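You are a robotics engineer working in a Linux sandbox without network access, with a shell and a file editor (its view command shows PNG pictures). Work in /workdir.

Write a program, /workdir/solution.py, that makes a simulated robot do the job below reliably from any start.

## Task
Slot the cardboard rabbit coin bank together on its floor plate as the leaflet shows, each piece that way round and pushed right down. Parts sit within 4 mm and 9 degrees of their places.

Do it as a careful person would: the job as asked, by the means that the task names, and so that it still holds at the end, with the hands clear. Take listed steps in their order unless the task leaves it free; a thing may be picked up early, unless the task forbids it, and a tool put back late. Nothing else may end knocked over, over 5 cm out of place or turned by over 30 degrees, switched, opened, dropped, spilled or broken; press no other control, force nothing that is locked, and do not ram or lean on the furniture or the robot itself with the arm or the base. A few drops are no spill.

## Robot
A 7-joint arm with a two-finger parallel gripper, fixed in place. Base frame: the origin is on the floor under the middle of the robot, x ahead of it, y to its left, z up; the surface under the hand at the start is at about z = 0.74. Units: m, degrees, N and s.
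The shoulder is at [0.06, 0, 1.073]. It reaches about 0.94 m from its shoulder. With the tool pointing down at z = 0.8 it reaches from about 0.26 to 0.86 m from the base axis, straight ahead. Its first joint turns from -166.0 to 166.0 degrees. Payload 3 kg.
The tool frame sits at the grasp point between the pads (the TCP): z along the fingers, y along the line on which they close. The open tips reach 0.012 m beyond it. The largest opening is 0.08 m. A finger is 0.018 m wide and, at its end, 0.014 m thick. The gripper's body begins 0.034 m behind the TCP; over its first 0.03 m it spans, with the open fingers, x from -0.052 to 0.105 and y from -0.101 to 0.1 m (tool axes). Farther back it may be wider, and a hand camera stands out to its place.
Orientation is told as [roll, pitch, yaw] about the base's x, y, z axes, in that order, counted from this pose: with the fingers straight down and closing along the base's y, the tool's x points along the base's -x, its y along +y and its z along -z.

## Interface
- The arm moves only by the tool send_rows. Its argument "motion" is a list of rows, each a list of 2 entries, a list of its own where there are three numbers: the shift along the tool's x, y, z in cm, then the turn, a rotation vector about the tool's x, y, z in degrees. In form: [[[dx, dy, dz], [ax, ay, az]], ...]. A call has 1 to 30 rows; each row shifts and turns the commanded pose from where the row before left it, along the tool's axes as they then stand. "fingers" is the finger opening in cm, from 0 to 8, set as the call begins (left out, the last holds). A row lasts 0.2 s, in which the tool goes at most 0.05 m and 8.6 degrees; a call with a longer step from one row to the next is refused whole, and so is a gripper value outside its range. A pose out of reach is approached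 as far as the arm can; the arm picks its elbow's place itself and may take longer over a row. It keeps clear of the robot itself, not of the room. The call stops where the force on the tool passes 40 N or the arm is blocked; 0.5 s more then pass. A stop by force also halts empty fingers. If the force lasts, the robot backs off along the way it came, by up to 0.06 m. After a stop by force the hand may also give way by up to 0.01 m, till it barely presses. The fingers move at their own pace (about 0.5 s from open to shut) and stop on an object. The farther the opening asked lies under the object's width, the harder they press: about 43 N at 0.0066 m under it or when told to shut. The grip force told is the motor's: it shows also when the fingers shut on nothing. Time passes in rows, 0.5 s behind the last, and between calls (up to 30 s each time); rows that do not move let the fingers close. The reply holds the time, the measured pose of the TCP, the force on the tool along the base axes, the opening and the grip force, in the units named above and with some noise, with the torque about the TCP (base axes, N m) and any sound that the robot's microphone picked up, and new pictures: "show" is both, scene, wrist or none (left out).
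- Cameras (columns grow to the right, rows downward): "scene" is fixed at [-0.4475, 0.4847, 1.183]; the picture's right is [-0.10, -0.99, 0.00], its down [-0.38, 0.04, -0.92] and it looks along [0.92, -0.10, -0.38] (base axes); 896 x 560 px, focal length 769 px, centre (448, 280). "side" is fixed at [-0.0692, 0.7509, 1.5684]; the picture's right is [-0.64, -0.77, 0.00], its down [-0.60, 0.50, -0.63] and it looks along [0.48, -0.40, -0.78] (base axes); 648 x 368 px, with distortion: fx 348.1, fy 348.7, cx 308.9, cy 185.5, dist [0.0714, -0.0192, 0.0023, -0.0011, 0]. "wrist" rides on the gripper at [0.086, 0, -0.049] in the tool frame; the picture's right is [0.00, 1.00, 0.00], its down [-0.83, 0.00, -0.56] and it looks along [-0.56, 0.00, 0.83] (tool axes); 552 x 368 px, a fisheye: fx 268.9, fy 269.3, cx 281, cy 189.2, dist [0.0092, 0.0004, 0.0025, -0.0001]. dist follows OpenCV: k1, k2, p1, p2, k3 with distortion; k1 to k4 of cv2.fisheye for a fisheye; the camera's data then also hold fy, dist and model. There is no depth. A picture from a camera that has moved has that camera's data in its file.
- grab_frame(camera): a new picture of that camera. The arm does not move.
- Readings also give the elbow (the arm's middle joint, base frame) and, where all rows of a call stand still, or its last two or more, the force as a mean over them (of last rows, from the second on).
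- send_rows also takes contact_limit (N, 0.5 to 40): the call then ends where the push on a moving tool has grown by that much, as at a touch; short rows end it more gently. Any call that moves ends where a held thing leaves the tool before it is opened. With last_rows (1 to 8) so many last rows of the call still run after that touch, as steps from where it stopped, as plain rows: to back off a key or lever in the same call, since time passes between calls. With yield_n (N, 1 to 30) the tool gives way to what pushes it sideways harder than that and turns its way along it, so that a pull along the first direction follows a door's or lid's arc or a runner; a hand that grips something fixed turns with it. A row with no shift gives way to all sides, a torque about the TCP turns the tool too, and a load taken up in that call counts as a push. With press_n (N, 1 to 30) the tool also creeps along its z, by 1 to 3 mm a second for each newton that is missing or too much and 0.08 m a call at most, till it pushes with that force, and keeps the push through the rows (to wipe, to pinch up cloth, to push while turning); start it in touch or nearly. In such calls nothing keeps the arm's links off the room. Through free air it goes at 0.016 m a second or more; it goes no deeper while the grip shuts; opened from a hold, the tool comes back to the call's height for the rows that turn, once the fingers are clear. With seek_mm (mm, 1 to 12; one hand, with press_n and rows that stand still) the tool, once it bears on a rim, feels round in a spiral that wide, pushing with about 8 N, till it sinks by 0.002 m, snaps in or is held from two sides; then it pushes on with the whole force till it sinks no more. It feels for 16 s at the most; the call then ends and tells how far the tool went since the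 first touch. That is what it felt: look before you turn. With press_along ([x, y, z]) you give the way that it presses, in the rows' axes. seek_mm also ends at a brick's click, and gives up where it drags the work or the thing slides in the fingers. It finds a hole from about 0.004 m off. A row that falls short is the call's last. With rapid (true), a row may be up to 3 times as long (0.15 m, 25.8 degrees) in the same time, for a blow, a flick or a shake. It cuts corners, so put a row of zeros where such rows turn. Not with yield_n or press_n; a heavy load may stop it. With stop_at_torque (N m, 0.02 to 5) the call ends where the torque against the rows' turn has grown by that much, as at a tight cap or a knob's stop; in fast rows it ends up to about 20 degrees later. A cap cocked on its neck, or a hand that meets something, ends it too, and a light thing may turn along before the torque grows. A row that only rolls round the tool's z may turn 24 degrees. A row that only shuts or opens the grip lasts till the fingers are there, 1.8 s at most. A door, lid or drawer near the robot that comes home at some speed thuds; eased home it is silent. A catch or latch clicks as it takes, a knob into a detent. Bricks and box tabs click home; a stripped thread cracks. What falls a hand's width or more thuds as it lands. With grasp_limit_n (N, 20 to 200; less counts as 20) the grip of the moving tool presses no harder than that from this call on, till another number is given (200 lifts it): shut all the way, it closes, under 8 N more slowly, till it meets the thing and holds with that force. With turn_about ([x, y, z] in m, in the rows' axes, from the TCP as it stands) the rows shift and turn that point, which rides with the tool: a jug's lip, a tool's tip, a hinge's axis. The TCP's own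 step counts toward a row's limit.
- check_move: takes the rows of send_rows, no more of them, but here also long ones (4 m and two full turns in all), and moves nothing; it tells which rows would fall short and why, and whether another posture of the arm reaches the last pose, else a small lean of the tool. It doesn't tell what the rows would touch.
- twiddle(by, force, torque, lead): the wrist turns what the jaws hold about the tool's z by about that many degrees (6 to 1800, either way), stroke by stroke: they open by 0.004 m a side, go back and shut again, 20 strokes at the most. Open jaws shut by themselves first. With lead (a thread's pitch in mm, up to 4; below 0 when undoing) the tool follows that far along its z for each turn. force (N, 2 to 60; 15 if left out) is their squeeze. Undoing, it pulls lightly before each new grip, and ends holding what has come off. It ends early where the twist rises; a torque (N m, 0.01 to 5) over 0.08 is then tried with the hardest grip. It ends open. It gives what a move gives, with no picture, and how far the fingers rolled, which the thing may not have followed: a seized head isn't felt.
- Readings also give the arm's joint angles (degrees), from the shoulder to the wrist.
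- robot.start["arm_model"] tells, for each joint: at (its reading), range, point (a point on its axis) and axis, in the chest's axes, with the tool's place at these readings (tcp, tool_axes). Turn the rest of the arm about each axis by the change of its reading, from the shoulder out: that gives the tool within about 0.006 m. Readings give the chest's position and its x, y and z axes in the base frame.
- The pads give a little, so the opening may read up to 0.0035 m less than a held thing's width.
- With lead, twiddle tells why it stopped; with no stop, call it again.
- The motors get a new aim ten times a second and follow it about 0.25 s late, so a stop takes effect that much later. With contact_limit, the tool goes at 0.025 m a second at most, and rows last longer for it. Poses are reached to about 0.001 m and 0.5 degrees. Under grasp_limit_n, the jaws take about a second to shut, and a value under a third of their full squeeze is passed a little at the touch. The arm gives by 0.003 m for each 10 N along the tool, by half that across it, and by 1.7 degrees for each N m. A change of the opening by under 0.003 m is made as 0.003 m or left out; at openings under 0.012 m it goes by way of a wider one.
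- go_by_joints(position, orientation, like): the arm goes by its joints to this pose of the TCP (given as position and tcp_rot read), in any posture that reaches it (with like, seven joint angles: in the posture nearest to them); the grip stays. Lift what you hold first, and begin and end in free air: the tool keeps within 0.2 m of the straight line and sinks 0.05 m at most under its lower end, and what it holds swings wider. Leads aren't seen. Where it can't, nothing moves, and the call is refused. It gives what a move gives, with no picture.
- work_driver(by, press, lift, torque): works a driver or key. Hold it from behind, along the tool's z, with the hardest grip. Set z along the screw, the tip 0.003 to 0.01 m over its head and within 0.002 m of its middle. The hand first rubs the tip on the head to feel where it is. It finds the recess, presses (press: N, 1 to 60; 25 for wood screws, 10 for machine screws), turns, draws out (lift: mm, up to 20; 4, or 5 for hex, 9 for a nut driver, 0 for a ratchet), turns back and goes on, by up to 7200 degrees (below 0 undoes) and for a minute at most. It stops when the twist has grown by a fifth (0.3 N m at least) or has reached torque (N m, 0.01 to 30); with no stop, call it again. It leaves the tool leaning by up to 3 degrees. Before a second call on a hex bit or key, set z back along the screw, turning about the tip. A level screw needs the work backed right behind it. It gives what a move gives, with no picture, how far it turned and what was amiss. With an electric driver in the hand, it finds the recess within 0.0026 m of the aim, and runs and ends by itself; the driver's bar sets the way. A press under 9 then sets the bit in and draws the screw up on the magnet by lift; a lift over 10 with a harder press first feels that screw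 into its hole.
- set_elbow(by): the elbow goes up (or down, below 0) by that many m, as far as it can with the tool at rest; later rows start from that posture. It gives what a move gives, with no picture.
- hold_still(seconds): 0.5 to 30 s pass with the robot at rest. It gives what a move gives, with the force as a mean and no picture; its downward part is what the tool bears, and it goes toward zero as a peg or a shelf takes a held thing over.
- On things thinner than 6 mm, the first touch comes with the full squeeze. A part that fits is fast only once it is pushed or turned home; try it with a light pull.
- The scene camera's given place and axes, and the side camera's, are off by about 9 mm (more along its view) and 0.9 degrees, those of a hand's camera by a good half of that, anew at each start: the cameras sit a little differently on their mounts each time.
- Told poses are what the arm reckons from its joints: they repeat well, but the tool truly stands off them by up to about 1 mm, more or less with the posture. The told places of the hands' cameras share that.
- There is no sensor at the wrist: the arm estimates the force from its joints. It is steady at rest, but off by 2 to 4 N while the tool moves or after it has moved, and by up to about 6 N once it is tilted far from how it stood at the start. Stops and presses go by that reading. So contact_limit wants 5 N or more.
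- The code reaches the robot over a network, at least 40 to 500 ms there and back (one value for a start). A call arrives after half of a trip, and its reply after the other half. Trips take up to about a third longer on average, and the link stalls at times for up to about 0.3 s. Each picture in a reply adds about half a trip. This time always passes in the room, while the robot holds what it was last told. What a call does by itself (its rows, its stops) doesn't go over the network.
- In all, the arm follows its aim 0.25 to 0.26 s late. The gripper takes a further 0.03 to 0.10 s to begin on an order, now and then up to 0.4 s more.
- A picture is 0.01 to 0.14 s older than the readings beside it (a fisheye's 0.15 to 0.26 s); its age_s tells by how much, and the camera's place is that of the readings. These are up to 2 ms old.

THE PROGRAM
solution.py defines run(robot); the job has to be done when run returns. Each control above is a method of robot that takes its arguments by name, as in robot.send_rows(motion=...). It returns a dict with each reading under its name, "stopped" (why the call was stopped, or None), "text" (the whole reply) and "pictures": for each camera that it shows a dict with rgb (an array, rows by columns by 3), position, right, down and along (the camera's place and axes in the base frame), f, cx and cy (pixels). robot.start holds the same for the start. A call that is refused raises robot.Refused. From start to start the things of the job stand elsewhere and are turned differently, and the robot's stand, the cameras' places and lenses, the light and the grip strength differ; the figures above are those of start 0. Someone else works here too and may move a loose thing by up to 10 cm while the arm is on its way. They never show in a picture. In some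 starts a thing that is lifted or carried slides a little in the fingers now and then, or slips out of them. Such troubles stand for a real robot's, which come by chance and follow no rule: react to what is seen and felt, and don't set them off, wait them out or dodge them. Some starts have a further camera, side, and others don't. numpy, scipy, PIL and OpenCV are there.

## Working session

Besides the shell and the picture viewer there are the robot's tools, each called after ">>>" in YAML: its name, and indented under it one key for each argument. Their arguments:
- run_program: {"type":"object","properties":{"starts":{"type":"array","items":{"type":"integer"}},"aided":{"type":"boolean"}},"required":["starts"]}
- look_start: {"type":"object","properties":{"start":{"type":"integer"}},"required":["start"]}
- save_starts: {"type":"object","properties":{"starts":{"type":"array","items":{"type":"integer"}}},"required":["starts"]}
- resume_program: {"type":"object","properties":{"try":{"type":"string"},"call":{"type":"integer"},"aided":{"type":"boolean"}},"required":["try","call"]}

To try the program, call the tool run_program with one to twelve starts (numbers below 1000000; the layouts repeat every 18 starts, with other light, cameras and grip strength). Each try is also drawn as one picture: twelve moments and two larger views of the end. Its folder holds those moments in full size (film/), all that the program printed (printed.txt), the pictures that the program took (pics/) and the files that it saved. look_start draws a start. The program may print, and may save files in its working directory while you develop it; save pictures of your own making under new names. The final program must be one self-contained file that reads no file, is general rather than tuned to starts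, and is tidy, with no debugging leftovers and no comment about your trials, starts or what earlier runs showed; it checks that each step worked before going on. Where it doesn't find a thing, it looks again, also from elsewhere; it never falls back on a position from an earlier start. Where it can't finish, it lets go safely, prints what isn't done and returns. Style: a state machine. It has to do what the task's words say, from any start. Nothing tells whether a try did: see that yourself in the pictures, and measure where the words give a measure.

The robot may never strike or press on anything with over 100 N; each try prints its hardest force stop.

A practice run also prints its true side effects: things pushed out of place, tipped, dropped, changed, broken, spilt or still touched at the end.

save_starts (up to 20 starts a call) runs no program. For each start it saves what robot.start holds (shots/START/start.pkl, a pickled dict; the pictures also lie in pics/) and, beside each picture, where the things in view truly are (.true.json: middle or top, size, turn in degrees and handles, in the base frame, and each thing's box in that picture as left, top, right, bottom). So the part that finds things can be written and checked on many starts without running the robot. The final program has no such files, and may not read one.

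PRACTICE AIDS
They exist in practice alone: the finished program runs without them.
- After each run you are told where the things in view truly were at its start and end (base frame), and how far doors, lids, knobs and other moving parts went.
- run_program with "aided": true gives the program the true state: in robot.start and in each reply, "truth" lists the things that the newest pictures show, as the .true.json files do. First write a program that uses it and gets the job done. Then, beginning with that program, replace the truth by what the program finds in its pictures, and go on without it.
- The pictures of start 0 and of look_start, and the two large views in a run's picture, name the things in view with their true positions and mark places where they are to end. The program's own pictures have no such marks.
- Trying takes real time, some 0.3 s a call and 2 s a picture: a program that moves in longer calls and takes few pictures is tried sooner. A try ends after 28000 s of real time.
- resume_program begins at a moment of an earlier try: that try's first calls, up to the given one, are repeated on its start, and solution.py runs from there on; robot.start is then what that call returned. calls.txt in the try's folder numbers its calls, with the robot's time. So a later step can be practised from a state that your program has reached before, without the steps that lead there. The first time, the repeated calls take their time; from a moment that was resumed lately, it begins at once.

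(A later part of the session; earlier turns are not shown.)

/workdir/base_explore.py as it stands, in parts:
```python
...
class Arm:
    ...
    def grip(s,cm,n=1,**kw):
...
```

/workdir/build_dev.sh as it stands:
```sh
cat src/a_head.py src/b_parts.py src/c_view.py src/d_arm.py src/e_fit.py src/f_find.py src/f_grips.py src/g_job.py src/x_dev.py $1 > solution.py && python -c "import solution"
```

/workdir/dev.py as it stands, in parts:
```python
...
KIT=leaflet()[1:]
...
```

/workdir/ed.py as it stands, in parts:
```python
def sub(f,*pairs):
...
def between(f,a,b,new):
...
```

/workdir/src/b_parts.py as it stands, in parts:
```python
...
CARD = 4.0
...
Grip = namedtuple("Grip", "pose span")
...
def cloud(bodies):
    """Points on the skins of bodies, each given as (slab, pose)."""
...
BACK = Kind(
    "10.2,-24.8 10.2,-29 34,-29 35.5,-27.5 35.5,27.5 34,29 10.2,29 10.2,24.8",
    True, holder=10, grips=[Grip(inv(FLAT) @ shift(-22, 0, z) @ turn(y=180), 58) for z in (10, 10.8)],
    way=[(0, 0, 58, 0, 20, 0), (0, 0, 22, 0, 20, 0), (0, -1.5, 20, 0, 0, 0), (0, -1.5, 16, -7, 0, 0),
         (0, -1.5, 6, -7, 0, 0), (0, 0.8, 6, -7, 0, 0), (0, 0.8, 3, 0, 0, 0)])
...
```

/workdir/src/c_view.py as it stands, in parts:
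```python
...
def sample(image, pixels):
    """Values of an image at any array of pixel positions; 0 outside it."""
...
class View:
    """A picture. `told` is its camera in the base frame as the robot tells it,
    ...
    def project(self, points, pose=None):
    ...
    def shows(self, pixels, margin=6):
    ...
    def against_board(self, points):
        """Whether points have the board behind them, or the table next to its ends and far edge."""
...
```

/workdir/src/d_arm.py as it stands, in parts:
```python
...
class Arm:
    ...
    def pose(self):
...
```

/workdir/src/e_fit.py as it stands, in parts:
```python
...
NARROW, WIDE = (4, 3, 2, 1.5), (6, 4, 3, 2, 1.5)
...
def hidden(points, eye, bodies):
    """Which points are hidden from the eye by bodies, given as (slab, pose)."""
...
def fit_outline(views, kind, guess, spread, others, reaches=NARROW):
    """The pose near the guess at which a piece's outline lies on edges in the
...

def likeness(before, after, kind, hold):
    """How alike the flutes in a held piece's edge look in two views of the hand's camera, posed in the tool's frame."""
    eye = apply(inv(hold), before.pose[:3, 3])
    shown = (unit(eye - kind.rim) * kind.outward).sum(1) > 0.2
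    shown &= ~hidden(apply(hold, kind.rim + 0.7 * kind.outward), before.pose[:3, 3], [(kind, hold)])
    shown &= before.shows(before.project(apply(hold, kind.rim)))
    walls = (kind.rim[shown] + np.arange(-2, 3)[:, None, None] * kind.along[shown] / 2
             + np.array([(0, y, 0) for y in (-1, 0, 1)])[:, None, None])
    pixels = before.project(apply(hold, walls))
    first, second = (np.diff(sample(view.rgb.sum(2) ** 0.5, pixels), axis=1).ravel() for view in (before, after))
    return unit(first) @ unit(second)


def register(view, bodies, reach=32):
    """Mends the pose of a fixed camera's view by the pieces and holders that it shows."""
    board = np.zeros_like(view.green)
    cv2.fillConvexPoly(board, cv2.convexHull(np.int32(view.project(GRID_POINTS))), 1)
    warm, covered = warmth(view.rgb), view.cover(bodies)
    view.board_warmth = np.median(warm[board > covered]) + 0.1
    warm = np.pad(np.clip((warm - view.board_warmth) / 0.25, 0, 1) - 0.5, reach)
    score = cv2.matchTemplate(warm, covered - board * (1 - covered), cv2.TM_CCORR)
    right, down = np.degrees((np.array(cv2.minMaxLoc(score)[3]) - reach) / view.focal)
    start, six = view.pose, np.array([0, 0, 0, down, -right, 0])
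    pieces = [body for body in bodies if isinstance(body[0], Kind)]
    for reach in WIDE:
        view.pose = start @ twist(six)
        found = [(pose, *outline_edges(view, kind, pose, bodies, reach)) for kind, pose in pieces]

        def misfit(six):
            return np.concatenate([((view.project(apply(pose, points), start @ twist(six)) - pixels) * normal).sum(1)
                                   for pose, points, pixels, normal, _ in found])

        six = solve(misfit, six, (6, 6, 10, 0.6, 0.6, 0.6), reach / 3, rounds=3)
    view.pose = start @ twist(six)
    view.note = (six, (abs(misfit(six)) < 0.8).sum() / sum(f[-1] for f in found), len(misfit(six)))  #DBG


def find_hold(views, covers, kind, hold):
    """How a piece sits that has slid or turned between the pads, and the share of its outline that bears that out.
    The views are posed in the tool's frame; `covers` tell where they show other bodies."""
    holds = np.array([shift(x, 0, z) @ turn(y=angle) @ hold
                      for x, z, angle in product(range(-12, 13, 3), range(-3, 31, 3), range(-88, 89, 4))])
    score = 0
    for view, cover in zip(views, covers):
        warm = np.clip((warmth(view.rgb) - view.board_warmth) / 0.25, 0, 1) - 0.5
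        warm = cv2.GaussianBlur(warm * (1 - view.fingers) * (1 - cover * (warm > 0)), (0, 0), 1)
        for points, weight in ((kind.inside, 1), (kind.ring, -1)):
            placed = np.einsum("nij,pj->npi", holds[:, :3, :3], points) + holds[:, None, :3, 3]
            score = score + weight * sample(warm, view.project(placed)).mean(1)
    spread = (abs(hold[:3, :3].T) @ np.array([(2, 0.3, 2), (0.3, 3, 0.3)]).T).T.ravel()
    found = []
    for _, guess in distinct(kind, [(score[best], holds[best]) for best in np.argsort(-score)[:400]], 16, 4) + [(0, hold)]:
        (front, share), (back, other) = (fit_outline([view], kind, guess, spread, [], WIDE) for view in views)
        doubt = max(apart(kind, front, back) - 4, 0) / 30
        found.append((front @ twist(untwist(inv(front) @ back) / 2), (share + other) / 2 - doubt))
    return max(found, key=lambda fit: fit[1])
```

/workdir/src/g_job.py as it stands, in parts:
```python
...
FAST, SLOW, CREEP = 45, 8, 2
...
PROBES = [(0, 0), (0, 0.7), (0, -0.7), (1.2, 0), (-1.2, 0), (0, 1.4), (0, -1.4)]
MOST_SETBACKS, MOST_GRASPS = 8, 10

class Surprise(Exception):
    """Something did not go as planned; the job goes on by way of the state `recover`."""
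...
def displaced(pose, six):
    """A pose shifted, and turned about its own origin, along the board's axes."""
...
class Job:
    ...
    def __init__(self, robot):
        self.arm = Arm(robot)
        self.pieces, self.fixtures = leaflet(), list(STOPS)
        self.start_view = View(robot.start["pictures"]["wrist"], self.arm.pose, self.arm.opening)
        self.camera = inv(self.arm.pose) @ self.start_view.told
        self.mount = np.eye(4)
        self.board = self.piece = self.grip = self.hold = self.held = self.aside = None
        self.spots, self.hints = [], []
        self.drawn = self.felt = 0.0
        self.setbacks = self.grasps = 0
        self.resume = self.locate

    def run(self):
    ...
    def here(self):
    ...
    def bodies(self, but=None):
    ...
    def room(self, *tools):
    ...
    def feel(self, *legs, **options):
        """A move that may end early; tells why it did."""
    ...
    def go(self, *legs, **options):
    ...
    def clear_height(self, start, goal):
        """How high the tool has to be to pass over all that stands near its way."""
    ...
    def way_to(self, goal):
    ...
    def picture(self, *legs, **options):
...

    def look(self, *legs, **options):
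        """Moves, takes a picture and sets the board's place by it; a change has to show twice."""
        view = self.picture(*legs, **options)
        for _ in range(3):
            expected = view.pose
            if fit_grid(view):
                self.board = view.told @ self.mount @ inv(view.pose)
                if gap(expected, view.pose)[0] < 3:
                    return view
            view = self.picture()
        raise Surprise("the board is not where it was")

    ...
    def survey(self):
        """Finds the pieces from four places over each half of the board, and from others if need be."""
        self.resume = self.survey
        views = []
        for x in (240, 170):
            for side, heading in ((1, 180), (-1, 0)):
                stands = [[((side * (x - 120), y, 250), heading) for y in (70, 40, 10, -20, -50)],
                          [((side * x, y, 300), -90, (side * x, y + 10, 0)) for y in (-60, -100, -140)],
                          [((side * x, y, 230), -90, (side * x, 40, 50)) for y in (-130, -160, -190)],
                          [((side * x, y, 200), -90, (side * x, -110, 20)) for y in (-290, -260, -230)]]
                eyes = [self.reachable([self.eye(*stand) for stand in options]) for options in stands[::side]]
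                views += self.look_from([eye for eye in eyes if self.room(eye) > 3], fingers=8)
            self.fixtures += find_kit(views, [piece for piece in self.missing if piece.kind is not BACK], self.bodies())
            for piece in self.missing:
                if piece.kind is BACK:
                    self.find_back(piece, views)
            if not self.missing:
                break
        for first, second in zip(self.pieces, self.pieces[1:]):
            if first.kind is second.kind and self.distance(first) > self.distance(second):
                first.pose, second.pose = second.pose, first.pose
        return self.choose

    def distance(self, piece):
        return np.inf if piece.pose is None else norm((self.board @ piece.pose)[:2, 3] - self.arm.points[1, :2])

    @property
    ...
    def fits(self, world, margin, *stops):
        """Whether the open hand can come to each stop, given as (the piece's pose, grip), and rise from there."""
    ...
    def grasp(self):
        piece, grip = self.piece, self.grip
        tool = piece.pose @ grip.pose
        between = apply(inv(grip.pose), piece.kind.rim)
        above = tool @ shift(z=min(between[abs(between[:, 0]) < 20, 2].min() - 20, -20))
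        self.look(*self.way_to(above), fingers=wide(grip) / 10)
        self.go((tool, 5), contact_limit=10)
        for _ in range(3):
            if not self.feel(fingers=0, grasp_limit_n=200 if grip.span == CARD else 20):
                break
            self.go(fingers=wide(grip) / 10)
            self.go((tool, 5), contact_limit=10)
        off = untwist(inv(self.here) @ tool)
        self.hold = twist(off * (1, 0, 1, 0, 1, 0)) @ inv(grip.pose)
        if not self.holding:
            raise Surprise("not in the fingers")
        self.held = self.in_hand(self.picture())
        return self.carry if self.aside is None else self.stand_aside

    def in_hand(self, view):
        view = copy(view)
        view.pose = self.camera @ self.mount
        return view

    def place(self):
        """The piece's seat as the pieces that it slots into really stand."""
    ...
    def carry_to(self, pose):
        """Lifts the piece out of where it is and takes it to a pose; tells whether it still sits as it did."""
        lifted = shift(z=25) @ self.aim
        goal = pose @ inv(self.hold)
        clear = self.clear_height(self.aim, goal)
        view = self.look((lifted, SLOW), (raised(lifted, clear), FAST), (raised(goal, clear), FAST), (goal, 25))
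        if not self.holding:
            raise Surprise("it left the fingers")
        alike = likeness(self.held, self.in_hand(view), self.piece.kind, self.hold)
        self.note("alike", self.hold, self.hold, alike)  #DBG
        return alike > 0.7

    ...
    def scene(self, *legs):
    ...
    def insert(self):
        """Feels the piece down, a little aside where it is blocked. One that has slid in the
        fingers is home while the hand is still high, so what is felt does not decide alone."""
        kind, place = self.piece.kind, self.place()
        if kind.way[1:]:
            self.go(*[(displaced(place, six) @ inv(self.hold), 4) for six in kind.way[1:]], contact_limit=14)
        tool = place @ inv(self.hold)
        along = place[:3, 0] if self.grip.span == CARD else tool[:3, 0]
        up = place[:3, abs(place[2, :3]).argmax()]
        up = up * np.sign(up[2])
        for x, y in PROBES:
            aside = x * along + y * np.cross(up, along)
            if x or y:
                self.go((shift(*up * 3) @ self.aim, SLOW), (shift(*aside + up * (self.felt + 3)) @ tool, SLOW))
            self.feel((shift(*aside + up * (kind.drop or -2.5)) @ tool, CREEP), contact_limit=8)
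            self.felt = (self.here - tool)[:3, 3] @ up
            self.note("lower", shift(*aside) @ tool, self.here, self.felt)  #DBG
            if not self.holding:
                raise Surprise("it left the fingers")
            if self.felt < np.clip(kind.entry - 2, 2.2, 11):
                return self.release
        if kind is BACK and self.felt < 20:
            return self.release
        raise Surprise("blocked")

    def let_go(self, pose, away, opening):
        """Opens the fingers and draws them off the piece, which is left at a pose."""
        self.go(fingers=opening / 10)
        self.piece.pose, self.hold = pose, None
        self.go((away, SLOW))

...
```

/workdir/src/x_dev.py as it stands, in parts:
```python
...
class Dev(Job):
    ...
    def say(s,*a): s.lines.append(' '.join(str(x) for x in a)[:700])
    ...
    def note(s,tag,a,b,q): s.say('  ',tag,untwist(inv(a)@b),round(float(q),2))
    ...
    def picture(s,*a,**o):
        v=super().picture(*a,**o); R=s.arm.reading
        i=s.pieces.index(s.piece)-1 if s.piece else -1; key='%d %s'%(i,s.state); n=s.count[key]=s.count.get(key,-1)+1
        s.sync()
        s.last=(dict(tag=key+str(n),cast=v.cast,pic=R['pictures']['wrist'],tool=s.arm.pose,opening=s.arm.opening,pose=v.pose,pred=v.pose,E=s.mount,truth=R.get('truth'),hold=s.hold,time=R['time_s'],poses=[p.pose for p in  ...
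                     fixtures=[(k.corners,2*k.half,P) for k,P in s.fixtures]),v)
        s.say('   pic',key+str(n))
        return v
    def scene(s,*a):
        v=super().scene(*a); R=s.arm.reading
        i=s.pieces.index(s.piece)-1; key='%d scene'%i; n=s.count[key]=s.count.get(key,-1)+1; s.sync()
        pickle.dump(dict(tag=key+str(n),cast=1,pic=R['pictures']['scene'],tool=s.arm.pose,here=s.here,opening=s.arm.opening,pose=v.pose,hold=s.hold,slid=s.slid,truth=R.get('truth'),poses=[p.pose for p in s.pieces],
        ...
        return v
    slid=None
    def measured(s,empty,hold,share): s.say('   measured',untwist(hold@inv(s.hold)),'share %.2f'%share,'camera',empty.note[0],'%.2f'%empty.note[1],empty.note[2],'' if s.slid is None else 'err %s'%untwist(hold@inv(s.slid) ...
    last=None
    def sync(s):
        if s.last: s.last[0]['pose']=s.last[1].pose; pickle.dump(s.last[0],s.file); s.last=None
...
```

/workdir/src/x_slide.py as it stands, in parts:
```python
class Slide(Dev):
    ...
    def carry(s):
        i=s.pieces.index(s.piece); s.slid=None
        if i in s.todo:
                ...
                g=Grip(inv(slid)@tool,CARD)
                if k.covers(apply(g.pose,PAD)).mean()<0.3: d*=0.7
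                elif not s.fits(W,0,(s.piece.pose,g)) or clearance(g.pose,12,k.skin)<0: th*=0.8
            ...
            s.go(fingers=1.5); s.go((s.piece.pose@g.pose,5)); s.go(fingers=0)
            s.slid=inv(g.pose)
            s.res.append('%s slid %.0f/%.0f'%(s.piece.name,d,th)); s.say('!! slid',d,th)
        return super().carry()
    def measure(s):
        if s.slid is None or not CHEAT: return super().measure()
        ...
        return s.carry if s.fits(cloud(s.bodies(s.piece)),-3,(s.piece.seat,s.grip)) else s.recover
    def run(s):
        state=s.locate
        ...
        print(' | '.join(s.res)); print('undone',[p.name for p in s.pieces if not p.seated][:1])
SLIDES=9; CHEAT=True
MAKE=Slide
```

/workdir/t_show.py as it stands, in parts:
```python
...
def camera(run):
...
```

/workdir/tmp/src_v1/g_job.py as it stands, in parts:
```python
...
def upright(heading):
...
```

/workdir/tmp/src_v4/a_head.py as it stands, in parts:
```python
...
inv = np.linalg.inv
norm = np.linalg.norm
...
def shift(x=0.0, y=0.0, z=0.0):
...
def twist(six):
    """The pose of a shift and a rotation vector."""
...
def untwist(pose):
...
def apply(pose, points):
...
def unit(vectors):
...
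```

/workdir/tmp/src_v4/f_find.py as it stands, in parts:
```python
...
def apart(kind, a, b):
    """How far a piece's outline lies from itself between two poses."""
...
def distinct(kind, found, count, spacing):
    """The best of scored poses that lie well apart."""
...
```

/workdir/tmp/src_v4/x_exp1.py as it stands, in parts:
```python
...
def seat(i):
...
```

```bash
cd /workdir && python - <<'E'
from ed import *
sub('e_fit.py',
('''    found = []
    for _, guess in distinct(kind, [(score[best], holds[best]) for best in np.argsort(-score)[:400]], 16, 4) + [(0, hold)]:
        (front, share), (back, other) = (fit_outline([view], kind, guess, spread, [], WIDE) for view in views)
        doubt = max(apart(kind, front, back) - 4, 0) / 30
        found.append((front @ twist(untwist(inv(front) @ back) / 2), (share + other) / 2 - doubt))
    return max(found, key=lambda fit: fit[1])
''','''
    def fitted(guess):
        (front, share), (back, other) = (fit_outline([view], kind, guess, spread, [], WIDE) for view in views)
        doubt = max(apart(kind, front, back) - 4, 0) / 30
        return (share + other) / 2 - doubt, front @ twist(untwist(inv(front) @ back) / 2)

    found = [(1, hold)] + [(score[best], holds[best]) for best in np.argsort(-score)[:600]]
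    for count in (20, 4):
        found = [fitted(guess) for _, guess in distinct(kind, found, count, 4)]
    return max(found, key=lambda fit: fit[0])[::-1]
'''),
('''    first, second = (np.diff(sample(view.rgb.sum(2) ** 0.5, pixels), axis=1).ravel() for view in (before, after))
''','''    first, second = (np.diff(sample(view.rgb.sum(2) ** 0.5, pixels), axis=1).ravel() for view in (before, after))
'''),
('found = [(1, hold)]','found = [(np.inf, hold)]'))
sub('g_job.py',
('self.board = self.piece = self.grip = self.hold = self.held = self.aside = None','self.board = self.scene = self.piece = self.grip = self.hold = self.held = self.aside = None'),
('self.setbacks = self.grasps = 0\n        self.resume = self.locate','self.setbacks = self.grasps = self.measures = 0\n        self.resume = self.locate'),
('''                first.pose, second.pose = second.pose, first.pose
        return self.choose
''','''                first.pose, second.pose = second.pose, first.pose
        self.scene = self.scene_picture(*self.way_to(shift(0, -150, 330) @ upright(-90)))
        register(self.scene, self.bodies())
        self.scene.told = self.board @ self.scene.pose
        return self.choose
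'''),
('''    def look(self, *legs, **options):''','''    def scene_picture(self, *legs):
        self.go(*legs, show="scene")
        view = View(self.arm.reading["pictures"]["scene"], self.arm.pose, self.arm.opening, 1, self.scene and self.scene.told)
        view.pose = inv(self.board) @ view.told
        return view

    def look(self, *legs, **options):'''),
('''        self.held = self.in_hand(self.picture())
        return self.carry if self.aside''','''        self.held, self.measures = self.picture(), 0
        return self.carry if self.aside'''),
('''    def in_hand(self, view):
        view = copy(view)
        view.pose = self.camera @ self.mount
        return view

''',''),
('''        """Lifts the piece out of where it is and takes it to a pose; tells whether it still sits as it did."""''',
 '''        """Lifts the piece out of where it is and takes it to a pose; tells whether it has moved in the fingers."""'''))
between('g_job.py','        alike = likeness(','    def let_go(','''        alike = likeness(self.held, view, self.camera @ self.mount, self.piece.kind, self.hold)
        self.note("alike", self.hold, self.hold, alike)  #DBG
        return alike < 0.6

    def carry(self):
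        """Takes the piece over its seat. One that is gripped far from its middle swings when it slides."""
        self.slid = self.carry_to(displaced(self.place(), self.piece.kind.way[0]))
        swings = self.grip.span == CARD and abs((self.piece.kind.centre - inv(self.hold)[:3, 3])[0]) > 10
        return self.measure if self.slid and swings and self.measures < MOST_MEASURES else self.insert

    def showing(self):
        """Two tool poses, half a turn apart, in which the fixed camera sees the held piece against the bare board."""
        view, options = self.scene, []
        view.pose = inv(self.board) @ view.told
        cover = view.cover(self.bodies(self.piece))
        ball = np.array(list(product(range(-45, 46, 15), range(-45, 46, 15), range(-75, 1, 15))))
        for x, y in product(range(-350, 351, 50), range(-200, 0, 45)):
            spot = shift(x, y) @ upright(0)
            for height in self.clear_height(spot, spot) + np.array([10, 50]):
                away, points = (x, y, height) - view.pose[:3, 3], ball + (x, y, height)
                pixels = view.project(points)
                flaw = sample(cover, pixels).mean() + 0.5 * (~view.against_board(points)).mean() + norm(away) / 2000
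                bearing = np.degrees(np.arctan2(away[1], away[0]))
                options += [(flaw, [shift(x, y, height) @ upright(bearing + askew + half) for half in (0, 180)])
                            for askew in (70, 110) if view.shows(pixels).all()]
        options.sort(key=lambda option: option[0])
        return next((tools for _, tools in options if self.room(*tools) > 8), [])

    def measure(self):
        """Shows the piece to the fixed camera from both sides, to find how it now sits in the fingers."""
        piece, views, covers = self.piece, [], []
        self.measures += 1
        for tool in self.showing():
            view = self.scene_picture(*([(tool, FAST)] if views else self.way_to(tool)))
            covers.append(view.cover(self.bodies(piece)))
            view.pose, view.board_warmth = inv(self.arm.pose) @ view.told, self.scene.board_warmth
            views.append(view)
        hold, share = find_hold(views, covers, piece.kind, self.hold) if views else (None, 0)
        self.measured(hold, share)  #DBG
        if share < 0.4:
            raise Surprise("not seen in the fingers")
        self.hold, self.grip, self.held = hold, Grip(inv(hold), self.grip.span), self.picture()
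        return self.carry if self.fits(cloud(self.bodies(piece)), -3, (piece.seat, self.grip)) else self.recover

    def insert(self):
        """Feels the piece down, a little aside where it is blocked. One that has slid
        down in the fingers is home while the hand is still high."""
        kind, place = self.piece.kind, self.place()
        if kind.way[1:]:
            self.go(*[(displaced(place, six) @ inv(self.hold), 4) for six in kind.way[1:]], contact_limit=14)
        tool = place @ inv(self.hold)
        along = place[:3, 0] if self.grip.span == CARD else tool[:3, 0]
        up = place[:3, abs(place[2, :3]).argmax()]
        up = up * np.sign(up[2])
        home = max(np.clip(kind.entry - 2, 2.2, 11), self.slid * min(kind.entry - 12, 22))
        for x, y in PROBES:
            aside = x * along + y * np.cross(up, along)
            if x or y:
                self.go((shift(*up * 3) @ self.aim, SLOW), (shift(*aside + up * (self.felt + 3)) @ tool, SLOW))
            self.feel((shift(*aside + up * (kind.drop or -3.5)) @ tool, CREEP), contact_limit=8)
            self.felt = (self.here - tool)[:3, 3] @ up
            self.note("lower", shift(*aside) @ tool, self.here, self.felt)  #DBG
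            if not self.holding:
                raise Surprise("it left the fingers")
            if self.felt < home:
                return self.release
        if kind is BACK and self.felt < 20:
            return self.release
        if self.measures >= MOST_MEASURES:
            raise Surprise("blocked")
        self.go((shift(*up * kind.entry) @ self.aim, SLOW))
        return self.measure

''')
sub('g_job.py',('MOST_SETBACKS, MOST_GRASPS = 8, 10','MOST_SETBACKS, MOST_GRASPS, MOST_MEASURES = 8, 10, 2'),
('''        self.drawn = self.felt = 0.0
''','''        self.drawn = self.felt = 0.0
        self.slid = False
'''),('(kind.drop or -3.5)','(kind.drop or -2.5)'))
between('e_fit.py','def likeness(','def register(','''def likeness(before, after, camera, kind, hold):
    """How alike the flutes in a held piece's edge look in two views of the hand's camera, given in the tool's frame."""
    shown = (unit(apply(inv(hold), camera[:3, 3]) - kind.rim) * kind.outward).sum(1) > 0.2
    shown &= ~hidden(apply(hold, kind.rim + 0.7 * kind.outward), camera[:3, 3], [(kind, hold)])
    walls = (kind.rim[shown] + np.arange(-2, 3)[:, None, None] * kind.along[shown] / 2
             + np.array([(0, y, 0) for y in (-1, 0, 1)])[:, None, None])
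    pixels = before.project(apply(hold, walls), camera)
    first, second = (np.diff(sample(view.rgb.sum(2) ** 0.5, pixels), axis=1)[:, :, before.shows(pixels[1, 2])].ravel()
                     for view in (before, after))
    return unit(first) @ unit(second)


''')
between('x_dev.py','    def scene(s,*a):','    last=None\n','''    def scene_picture(s,*a):
        v=super().scene_picture(*a); R=s.arm.reading
        i=s.pieces.index(s.piece)-1 if s.piece else -1; key='%d scene'%i; n=s.count[key]=s.count.get(key,-1)+1; s.sync()
        pickle.dump(dict(tag=key+str(n),cast=1,pic=R['pictures']['scene'],tool=s.arm.pose,here=s.here,opening=s.arm.opening,pose=v.pose,told=v.told,hold=s.hold,slid=s.true,truth=R.get('truth'),poses=[p.pose for p in s.pieces],
                     fixtures=[(k.corners,2*k.half,P) for k,P in s.fixtures]),s.file)
        return v
    true=None
    def measured(s,hold,share):
        if hold is not None: s.say('   measured',untwist(hold@inv(s.hold))[[0,2,4]],'share %.2f'%share,'at',s.here[:3,3].round(),'' if s.true is None else 'err %s'%untwist(hold@inv(s.true))[[0,2,4]])
''')
between('x_slide.py','    def measure(s):','    def run(s):','')
sub('x_slide.py',('s.slid=inv(g.pose)','s.true=inv(g.pose)'),('i=s.pieces.index(s.piece); s.slid=None','i=s.pieces.index(s.piece)\n        if not s.measures: s.true=None'),('SLIDES=9; CHEAT=True','SLIDES=8'),('<0.3: d*=0.7','<0.4: d*=0.7'))
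E
cat > lg3.sh <<'E'
for r in "$@"; do echo "-- $r"; grep "^== carry\|^== stand\|alike\|measured\|!!\|lower" runs/$r/log.txt | sed 's/; the comm.*//; s/\(\.[0-9]\)[0-9]\{5,\}/\1/g; s/call .*STOP.*//; s/ at \[[^]]*\]//; s/  */ /g' | awk '/== carry/{n=$3 $4; if(n!=p){printf "\n%s:",n; p=n}; next} /== stand/{printf " ASIDE";next} /alike/{printf " a%.1f",$NF;next} /lower/{printf " L%.0f",$NF;next} {printf " %s",$0}' | grep -v "^[a-z]*: a[01].[0-9] L-\?[0-2]$" | grep -v "^carrot: a[01].[0-9] L[678]$" | sed 's/measured/M/g; s/share //g; s/  */ /g' | cut -c1-${W:-240}; done
E
python -c "
from dev import *
for p in KIT: print(p.name,[round(abs(p.kind.centre[0]-g.pose[0,3]),1).item() for g in p.kind.grips],end='; ')"
sh build_dev.sh src/x_slide.py
```

```text
far flank [3.2, 2.8, 16.8]; near flank [3.2, 2.8, 16.8]; chest [0.0]; rump [0.0, 0.0, 8.0]; back [22.0, 22.0]; tail [9.6]; far foot [5.3]; near foot [5.3]; far paw [16.9, 17.9]; near paw [16.9, 17.9]; carrot [17.8, 17.8]; muzzle [0.5]; face [17.0, 17.0]; whiskers [0.0]; far ear [3.2]; near ear [3.2]; 
```

>>> run_program:
  starts: [400,402,403,404,405,316]
  aided: true

```text
start 400: the program ran to its end; ended at 1302 s after 379 calls; force stops 1, the hardest at 40 N; side effects: none; picture: runs/029_start400/film.png
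truly, at the start (base frame, m): rabbit flank middle [0.447, 0.703, 0.789], turned -45.0 degrees; rabbit flank middle [0.344, 0.805, 0.789], turned -45.0 degrees; rabbit chest middle [0.705, 0.445, 0.804], turned -45.0 degrees; rabbit rump middle [0.804, 0.346, 0.797], turned -45.0 degrees; hind foot middle [0.291, 0.519, 0.763], turned -45.0 degrees; hind foot middle [0.221, 0.59, 0.763], turned -45.0 degrees; rabbit tail middle [0.348, 0.575, 0.771], turned -45.0 degrees; front paw middle [0.518, 0.293, 0.768], turned -45.0 degrees; front paw middle [0.581, 0.229, 0.768], turned -45.0 degrees; rabbit carrot middle [0.256, 0.667, 0.763], turned -45.0 degrees; rabbit muzzle middle [0.394, 0.643, 0.788], turned -45.0 degrees; rabbit face middle [0.305, 0.731, 0.783], turned -45.0 degrees; whisker piece middle [0.666, 0.257, 0.765], turned -45.0 degrees; rabbit ear middle [0.648, 0.388, 0.793], turned -45.0 degrees; rabbit ear middle [0.708, 0.328, 0.793], turned -45.0 degrees; slotted rabbit back middle [0.578, 0.346, 0.759], turned -45.0 degrees
truly, at the end (base frame, m): rabbit flank middle [0.511, 0.504, 0.788], turned -46.0 degrees; rabbit flank middle [0.473, 0.465, 0.788], turned -45.0 degrees; rabbit chest middle [0.398, 0.392, 0.752], turned 115.0 degrees; rabbit rump middle [0.514, 0.461, 0.803], turned -135.0 degrees; hind foot middle [0.505, 0.537, 0.764], turned 132.0 degrees; hind foot middle [0.191, 0.561, 0.763], turned -45.0 degrees; rabbit tail middle [0.525, 0.45, 0.829], turned -45.0 degrees; front paw middle [0.487, 0.263, 0.768], turned -45.0 degrees; front paw middle [0.55, 0.199, 0.768], turned -45.0 degrees; rabbit carrot middle [0.226, 0.638, 0.763], turned -45.0 degrees; rabbit muzzle middle [0.364, 0.613, 0.788], turned -46.0 degrees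; rabbit face middle [0.276, 0.702, 0.783], turned -45.0 degrees; whisker piece middle [0.635, 0.227, 0.765], turned -45.0 degrees; rabbit ear middle [0.617, 0.358, 0.793], turned -45.0 degrees; rabbit ear middle [0.677, 0.297, 0.793], turned -45.0 degrees; slotted rabbit back middle [0.488, 0.489, 0.823], turned 134.0 degrees
far flank slid 5/6 | rump slid 13/0 | tail slid 2/11 | tail:not seen in it | aside | aside | aside | far foot slid 0/10 | far foot:it left the fi | far foot:no grip fits | far foot:stopped in row | far foot:stopped in row | far foot:not in the fin | far foot:not in the fin | far foot:stopped in row | far foot:stopped in row | far foot:not in the fin
undone ['far foot']
drawn 43.1 probes 12 t 1302.4

start 402: the program ran to its end; ended at 966 s after 290 calls; force stops 0; side effects: none; picture: runs/029_start402/film.png
truly, at the start (base frame, m): rabbit flank middle [0.447, 0.632, 0.789], turned -45.0 degrees; rabbit flank middle [0.344, 0.735, 0.789], turned -45.0 degrees; rabbit chest middle [0.705, 0.374, 0.804], turned -45.0 degrees; rabbit rump middle [0.804, 0.275, 0.797], turned -45.0 degrees; hind foot middle [0.291, 0.448, 0.763], turned -45.0 degrees; hind foot middle [0.221, 0.519, 0.763], turned -45.0 degrees; rabbit tail middle [0.348, 0.505, 0.771], turned -45.0 degrees; front paw middle [0.518, 0.222, 0.768], turned -45.0 degrees; front paw middle [0.581, 0.158, 0.768], turned -45.0 degrees; rabbit carrot middle [0.256, 0.597, 0.763], turned -45.0 degrees; rabbit muzzle middle [0.394, 0.572, 0.788], turned -45.0 degrees; rabbit face middle [0.305, 0.66, 0.783], turned -45.0 degrees; whisker piece middle [0.666, 0.187, 0.765], turned -45.0 degrees; rabbit ear middle [0.648, 0.318, 0.793], turned -45.0 degrees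; rabbit ear middle [0.708, 0.257, 0.793], turned -45.0 degrees; slotted rabbit back middle [0.578, 0.275, 0.759], turned -45.0 degrees
truly, at the end (base frame, m): rabbit flank middle [0.541, 0.464, 0.788], turned -45.0 degrees; rabbit flank middle [0.503, 0.425, 0.788], turned -45.0 degrees; rabbit chest middle [0.49, 0.476, 0.81], turned -135.0 degrees; rabbit rump middle [0.544, 0.422, 0.803], turned -135.0 degrees; hind foot middle [0.516, 0.524, 0.769], turned -45.0 degrees; hind foot middle [0.443, 0.45, 0.769], turned -45.0 degrees; rabbit tail middle [0.556, 0.41, 0.83], turned -45.0 degrees; front paw middle [0.506, 0.513, 0.802], turned -45.0 degrees; front paw middle [0.454, 0.46, 0.802], turned -45.0 degrees; rabbit carrot middle [0.256, 0.597, 0.763], turned -45.0 degrees; rabbit muzzle middle [0.394, 0.572, 0.788], turned -45.0 degrees; rabbit face middle [0.306, 0.66, 0.783], turned -45.0 degrees; whisker piece middle [0.666, 0.187, 0.765], turned -45.0 degrees; rabbit ear middle [0.648, 0.318, 0.793], turned -45.0 degrees; rabbit ear middle [0.708, 0.258, 0.793], turned -45.0 degrees; slotted rabbit back middle [0.518, 0.449, 0.823], turned 135.0 degrees
far flank slid 14/6 | near flank slid 11/4 | chest slid 13/1 | rump slid 9/0 | near paw slid 9/53 | carrot slid 1/43 | carrot:it left the fi | GAVE UP
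undone ['carrot']
drawn 0.0 probes 12 t 965.5

start 403: the program ran to its end; ended at 854 s after 253 calls; force stops 9, the hardest at 66 N; side effects: none; picture: runs/029_start403/film.png
truly, at the start (base frame, m): rabbit flank middle [0.447, 0.632, 0.789], turned -45.0 degrees; rabbit flank middle [0.344, 0.735, 0.789], turned -45.0 degrees; rabbit chest middle [0.705, 0.374, 0.804], turned -45.0 degrees; rabbit rump middle [0.804, 0.275, 0.797], turned -45.0 degrees; hind foot middle [0.291, 0.448, 0.763], turned -45.0 degrees; hind foot middle [0.221, 0.519, 0.763], turned -45.0 degrees; rabbit tail middle [0.348, 0.505, 0.771], turned -45.0 degrees; front paw middle [0.518, 0.222, 0.768], turned -45.0 degrees; front paw middle [0.581, 0.158, 0.768], turned -45.0 degrees; rabbit carrot middle [0.256, 0.597, 0.763], turned -45.0 degrees; rabbit muzzle middle [0.394, 0.572, 0.788], turned -45.0 degrees; rabbit face middle [0.305, 0.66, 0.783], turned -45.0 degrees; whisker piece middle [0.666, 0.187, 0.765], turned -45.0 degrees; rabbit ear middle [0.648, 0.318, 0.793], turned -45.0 degrees; rabbit ear middle [0.708, 0.258, 0.793], turned -45.0 degrees; slotted rabbit back middle [0.578, 0.275, 0.759], turned -45.0 degrees
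truly, at the end (base frame, m): rabbit flank middle [0.314, 0.408, 0.787], turned 134.0 degrees; rabbit flank middle [0.353, 0.446, 0.787], turned 134.0 degrees; rabbit chest middle [0.364, 0.395, 0.809], turned 44.0 degrees; rabbit rump middle [0.312, 0.451, 0.806], turned 44.0 degrees; hind foot middle [0.384, 0.349, 0.761], turned -46.0 degrees; hind foot middle [0.22, 0.519, 0.763], turned -45.0 degrees; rabbit tail middle [0.301, 0.463, 0.832], turned 134.0 degrees; front paw middle [0.517, 0.222, 0.768], turned -45.0 degrees; front paw middle [0.581, 0.158, 0.768], turned -45.0 degrees; rabbit carrot middle [0.255, 0.596, 0.763], turned -45.0 degrees; rabbit muzzle middle [0.393, 0.572, 0.788], turned -45.0 degrees; rabbit face middle [0.305, 0.66, 0.783], turned -45.0 degrees; whisker piece middle [0.666, 0.187, 0.765], turned -45.0 degrees; rabbit ear middle [0.648, 0.318, 0.793], turned -45.0 degrees; rabbit ear middle [0.708, 0.258, 0.793], turned -45.0 degrees; slotted rabbit back middle [0.338, 0.423, 0.823], turned -46.0 degrees
chest slid 5/0 | rump slid 7/0 | tail slid 5/12 | far foot slid 1/19 | far foot:stopped in row | aside | far foot:stopped in row | far foot:stopped in row | far foot:stopped in row | far foot:stopped in row | far foot:stopped in row | far foot:stopped in row | far foot:stopped in row | far foot:stopped in row
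undone ['far foot']
drawn 0.0 probes 12 t 853.9

start 404: the program ran to its end; ended at 1008 s after 341 calls; force stops 1, the hardest at 40 N; side effects: none; picture: runs/029_start404/film.png
truly, at the start (base frame, m): rabbit flank middle [0.412, 0.667, 0.789], turned -45.0 degrees; rabbit flank middle [0.309, 0.77, 0.789], turned -45.0 degrees; rabbit chest middle [0.67, 0.409, 0.804], turned -45.0 degrees; rabbit rump middle [0.769, 0.31, 0.797], turned -45.0 degrees; hind foot middle [0.256, 0.484, 0.763], turned -45.0 degrees; hind foot middle [0.185, 0.554, 0.763], turned -45.0 degrees; rabbit tail middle [0.313, 0.54, 0.771], turned -45.0 degrees; front paw middle [0.482, 0.257, 0.768], turned -45.0 degrees; front paw middle [0.546, 0.194, 0.768], turned -45.0 degrees; rabbit carrot middle [0.221, 0.632, 0.763], turned -45.0 degrees; rabbit muzzle middle [0.358, 0.608, 0.788], turned -45.0 degrees; rabbit face middle [0.27, 0.696, 0.783], turned -45.0 degrees; whisker piece middle [0.631, 0.222, 0.765], turned -45.0 degrees; rabbit ear middle [0.613, 0.353, 0.793], turned -45.0 degrees; rabbit ear middle [0.673, 0.293, 0.793], turned -45.0 degrees; slotted rabbit back middle [0.542, 0.31, 0.759], turned -45.0 degrees
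truly, at the end (base frame, m): rabbit flank middle [0.506, 0.498, 0.788], turned -45.0 degrees; rabbit flank middle [0.467, 0.46, 0.788], turned -45.0 degrees; rabbit chest middle [0.455, 0.51, 0.81], turned -135.0 degrees; rabbit rump middle [0.509, 0.457, 0.803], turned -135.0 degrees; hind foot middle [0.481, 0.558, 0.769], turned -44.0 degrees; hind foot middle [0.407, 0.484, 0.769], turned -45.0 degrees; rabbit tail middle [0.52, 0.445, 0.829], turned -45.0 degrees; front paw middle [0.471, 0.547, 0.802], turned -45.0 degrees; front paw middle [0.418, 0.495, 0.802], turned -45.0 degrees; rabbit carrot middle [0.437, 0.527, 0.812], turned 45.0 degrees; rabbit muzzle middle [0.442, 0.525, 0.849], turned -46.0 degrees; rabbit face middle [0.444, 0.521, 0.87], turned -133.0 degrees; whisker piece middle [0.427, 0.54, 0.854], turned -136.0 degrees; rabbit ear middle [0.457, 0.527, 0.916], turned -43.0 degrees; rabbit ear middle [0.436, 0.504, 0.915], turned -44.0 degrees; slotted rabbit back middle [0.482, 0.483, 0.823], turned 135.0 degrees
far flank slid 15/10 | near flank slid 6/7 | rump slid 11/0 | tail slid 3/10 | tail:not seen in it | far paw slid 11/59 | muzzle slid 14/1 | face slid 5/27 | near ear slid 4/3
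undone []
drawn 0.0 probes 18 t 1007.7

start 405: the program ran to its end; ended at 1019 s after 337 calls; force stops 0; side effects: none; picture: runs/029_start405/film.png
truly, at the start (base frame, m): rabbit flank middle [0.447, 0.632, 0.789], turned -45.0 degrees; rabbit flank middle [0.344, 0.735, 0.789], turned -45.0 degrees; rabbit chest middle [0.705, 0.374, 0.804], turned -45.0 degrees; rabbit rump middle [0.804, 0.275, 0.797], turned -45.0 degrees; hind foot middle [0.291, 0.448, 0.763], turned -45.0 degrees; hind foot middle [0.221, 0.519, 0.763], turned -45.0 degrees; rabbit tail middle [0.348, 0.505, 0.771], turned -45.0 degrees; front paw middle [0.518, 0.222, 0.768], turned -45.0 degrees; front paw middle [0.581, 0.158, 0.768], turned -45.0 degrees; rabbit carrot middle [0.256, 0.597, 0.763], turned -45.0 degrees; rabbit muzzle middle [0.394, 0.572, 0.788], turned -45.0 degrees; rabbit face middle [0.305, 0.66, 0.783], turned -45.0 degrees; whisker piece middle [0.666, 0.187, 0.765], turned -45.0 degrees; rabbit ear middle [0.648, 0.318, 0.793], turned -45.0 degrees; rabbit ear middle [0.708, 0.257, 0.793], turned -45.0 degrees; slotted rabbit back middle [0.578, 0.275, 0.759], turned -45.0 degrees
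truly, at the end (base frame, m): rabbit flank middle [0.541, 0.463, 0.788], turned -45.0 degrees; rabbit flank middle [0.502, 0.425, 0.788], turned -45.0 degrees; rabbit chest middle [0.49, 0.475, 0.81], turned -135.0 degrees; rabbit rump middle [0.544, 0.421, 0.803], turned -135.0 degrees; hind foot middle [0.516, 0.523, 0.769], turned -45.0 degrees; hind foot middle [0.443, 0.45, 0.769], turned -48.0 degrees; rabbit tail middle [0.556, 0.41, 0.829], turned -45.0 degrees; front paw middle [0.506, 0.512, 0.802], turned -45.0 degrees; front paw middle [0.453, 0.46, 0.802], turned -45.0 degrees; rabbit carrot middle [0.472, 0.491, 0.812], turned 45.0 degrees; rabbit muzzle middle [0.477, 0.489, 0.849], turned -46.0 degrees; rabbit face middle [0.48, 0.486, 0.87], turned -132.0 degrees; whisker piece middle [0.463, 0.505, 0.854], turned -136.0 degrees; rabbit ear middle [0.495, 0.495, 0.915], turned -40.0 degrees; rabbit ear middle [0.473, 0.471, 0.915], turned -45.0 degrees; slotted rabbit back middle [0.517, 0.448, 0.823], turned 135.0 degrees
far flank slid 16/7 | near flank slid 9/4 | chest slid 5/0 | rump slid 11/0 | near foot slid 1/13 | far paw slid 11/54 | muzzle slid 11/2 | face slid 11/36 | aside
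undone []
drawn 0.0 probes 18 t 1018.5

start 316: the program ran to its end; ended at 834 s after 237 calls; force stops 0; side effects: none; picture: runs/029_start316/film.png
truly, at the start (base frame, m): rabbit flank middle [0.376, 0.632, 0.789], turned -45.0 degrees; rabbit flank middle [0.274, 0.735, 0.789], turned -45.0 degrees; rabbit chest middle [0.634, 0.374, 0.804], turned -45.0 degrees; rabbit rump middle [0.733, 0.275, 0.797], turned -45.0 degrees; hind foot middle [0.221, 0.448, 0.763], turned -45.0 degrees; hind foot middle [0.15, 0.519, 0.763], turned -45.0 degrees; rabbit tail middle [0.277, 0.505, 0.771], turned -45.0 degrees; front paw middle [0.447, 0.222, 0.768], turned -45.0 degrees; front paw middle [0.511, 0.158, 0.768], turned -45.0 degrees; rabbit carrot middle [0.185, 0.597, 0.763], turned -45.0 degrees; rabbit muzzle middle [0.323, 0.572, 0.788], turned -45.0 degrees; rabbit face middle [0.235, 0.66, 0.783], turned -45.0 degrees; whisker piece middle [0.595, 0.187, 0.765], turned -45.0 degrees; rabbit ear middle [0.578, 0.318, 0.793], turned -45.0 degrees; rabbit ear middle [0.638, 0.257, 0.793], turned -45.0 degrees; slotted rabbit back middle [0.507, 0.275, 0.759], turned -45.0 degrees
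truly, at the end (base frame, m): rabbit flank middle [0.47, 0.463, 0.788], turned -45.0 degrees; rabbit flank middle [0.432, 0.425, 0.788], turned -45.0 degrees; rabbit chest middle [0.576, 0.542, 0.746], turned 21.0 degrees; rabbit rump middle [0.474, 0.421, 0.803], turned -135.0 degrees; hind foot middle [0.504, 0.508, 0.754], turned 4.0 degrees; hind foot middle [0.15, 0.519, 0.763], turned -45.0 degrees; rabbit tail middle [0.486, 0.411, 0.83], turned -42.0 degrees; front paw middle [0.447, 0.222, 0.768], turned -45.0 degrees; front paw middle [0.511, 0.158, 0.768], turned -45.0 degrees; rabbit carrot middle [0.185, 0.597, 0.763], turned -45.0 degrees; rabbit muzzle middle [0.323, 0.572, 0.788], turned -45.0 degrees; rabbit face middle [0.235, 0.661, 0.783], turned -45.0 degrees; whisker piece middle [0.595, 0.187, 0.765], turned -45.0 degrees; rabbit ear middle [0.578, 0.318, 0.793], turned -45.0 degrees; rabbit ear middle [0.638, 0.258, 0.793], turned -45.0 degrees; slotted rabbit back middle [0.447, 0.448, 0.823], turned 135.0 degrees
near flank slid 6/8 | rump slid 15/0 | far foot slid 0/10 | far foot:it left the fi | GAVE UP
undone ['far foot']
drawn 0.0 probes 12 t 834.1
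```

```bash
cd /workdir; ls; wc -l src/*; cat build_dev.sh; cat lg2.sh lg3.sh
```

```text
ba.py
base_explore.py
build_dev.sh
dev.py
ed.py
f2.py
faces.py
faces_scene.pkl
fake.py
fit003.pkl
geom.py
grid0.py
gridfit.py
lg.sh
lg2.sh
lg3.sh
lib.py
ov1.py
ov2.py
pics
plan0.py
plan1.py
plan2.py
reach.py
runs
scene3.pkl
sheet.py
shots
show.py
show2.py
show3.py
show4.py
solution.py
src
start0
t_5.py
t_board.py
t_cal.py
t_col.py
t_fail.py
t_find.py
t_find2.py
t_fit.py
t_fit2.py
t_grip.py
t_hand.py
t_hold.py
t_ik.py
t_insp.py
t_like.py
t_loose.py
t_null.py
t_pin.py
t_pinch.py
t_plan.py
t_plate.py
t_reg.py
t_scene.py
t_show.py
t_slip.py
t_start.py
t_strip.py
t_wh.py
t_wh2.py
t_wh3.py
t_x.py
tmp
v
    72 src/a_head.py
   208 src/b_parts.py
   206 src/c_view.py
   132 src/d_arm.py
   148 src/e_fit.py
   180 src/f_find.py
   133 src/f_grips.py
   605 src/g_job.py
    50 src/x_dev.py
    24 src/x_drop.py
    98 src/x_exp1.py
    57 src/x_exp2.py
    37 src/x_exp3.py
    35 src/x_exp4.py
    17 src/x_exp5.py
    28 src/x_exp6.py
    37 src/x_slide.py
  2067 total
cat src/a_head.py src/b_parts.py src/c_view.py src/d_arm.py src/e_fit.py src/f_find.py src/f_grips.py src/g_job.py src/x_dev.py $1 > solution.py && python -c "import solution"
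grep -v "^   pic" runs/$1/log.txt | sed -n "/== carry $2/,\$p" | grep "!!\|found\|examine \[\|grip span\|lower\|down \[\|STOP\|verify \[\|== push" | grep -v "force on the tool changed by" | awk '/found/{n++; if(n>1)next} !/found/{n=0} /lower/{printf " %s",$NF; l=1; next} {if(l)print ""; l=0; print}' | sed 's/ j \[[^]]*\]//; s/; the commanded.*//; s/  */ /g' | cut -c1-170 | head -${3:-40}
for r in "$@"; do echo "-- $r"; grep "^== carry\|^== stand\|alike\|measured\|!!\|lower" runs/$r/log.txt | sed 's/; the comm.*//; s/\(\.[0-9]\)[0-9]\{5,\}/\1/g; s/call .*STOP.*//; s/ at \[[^]]*\]//; s/  */ /g' | awk '/== carry/{n=$3 $4; if(n!=p){printf "\n%s:",n; p=n}; next} /== stand/{printf " ASIDE";next} /alike/{printf " a%.1f",$NF;next} /lower/{printf " L%.0f",$NF;next} {printf " %s",$0}' | grep -v "^[a-z]*: a[01].[0-9] L-\?[0-2]$" | grep -v "^carrot: a[01].[0-9] L[678]$" | sed 's/measured/M/g; s/share //g; s/  */ /g' | cut -c1-${W:-240}; done
```

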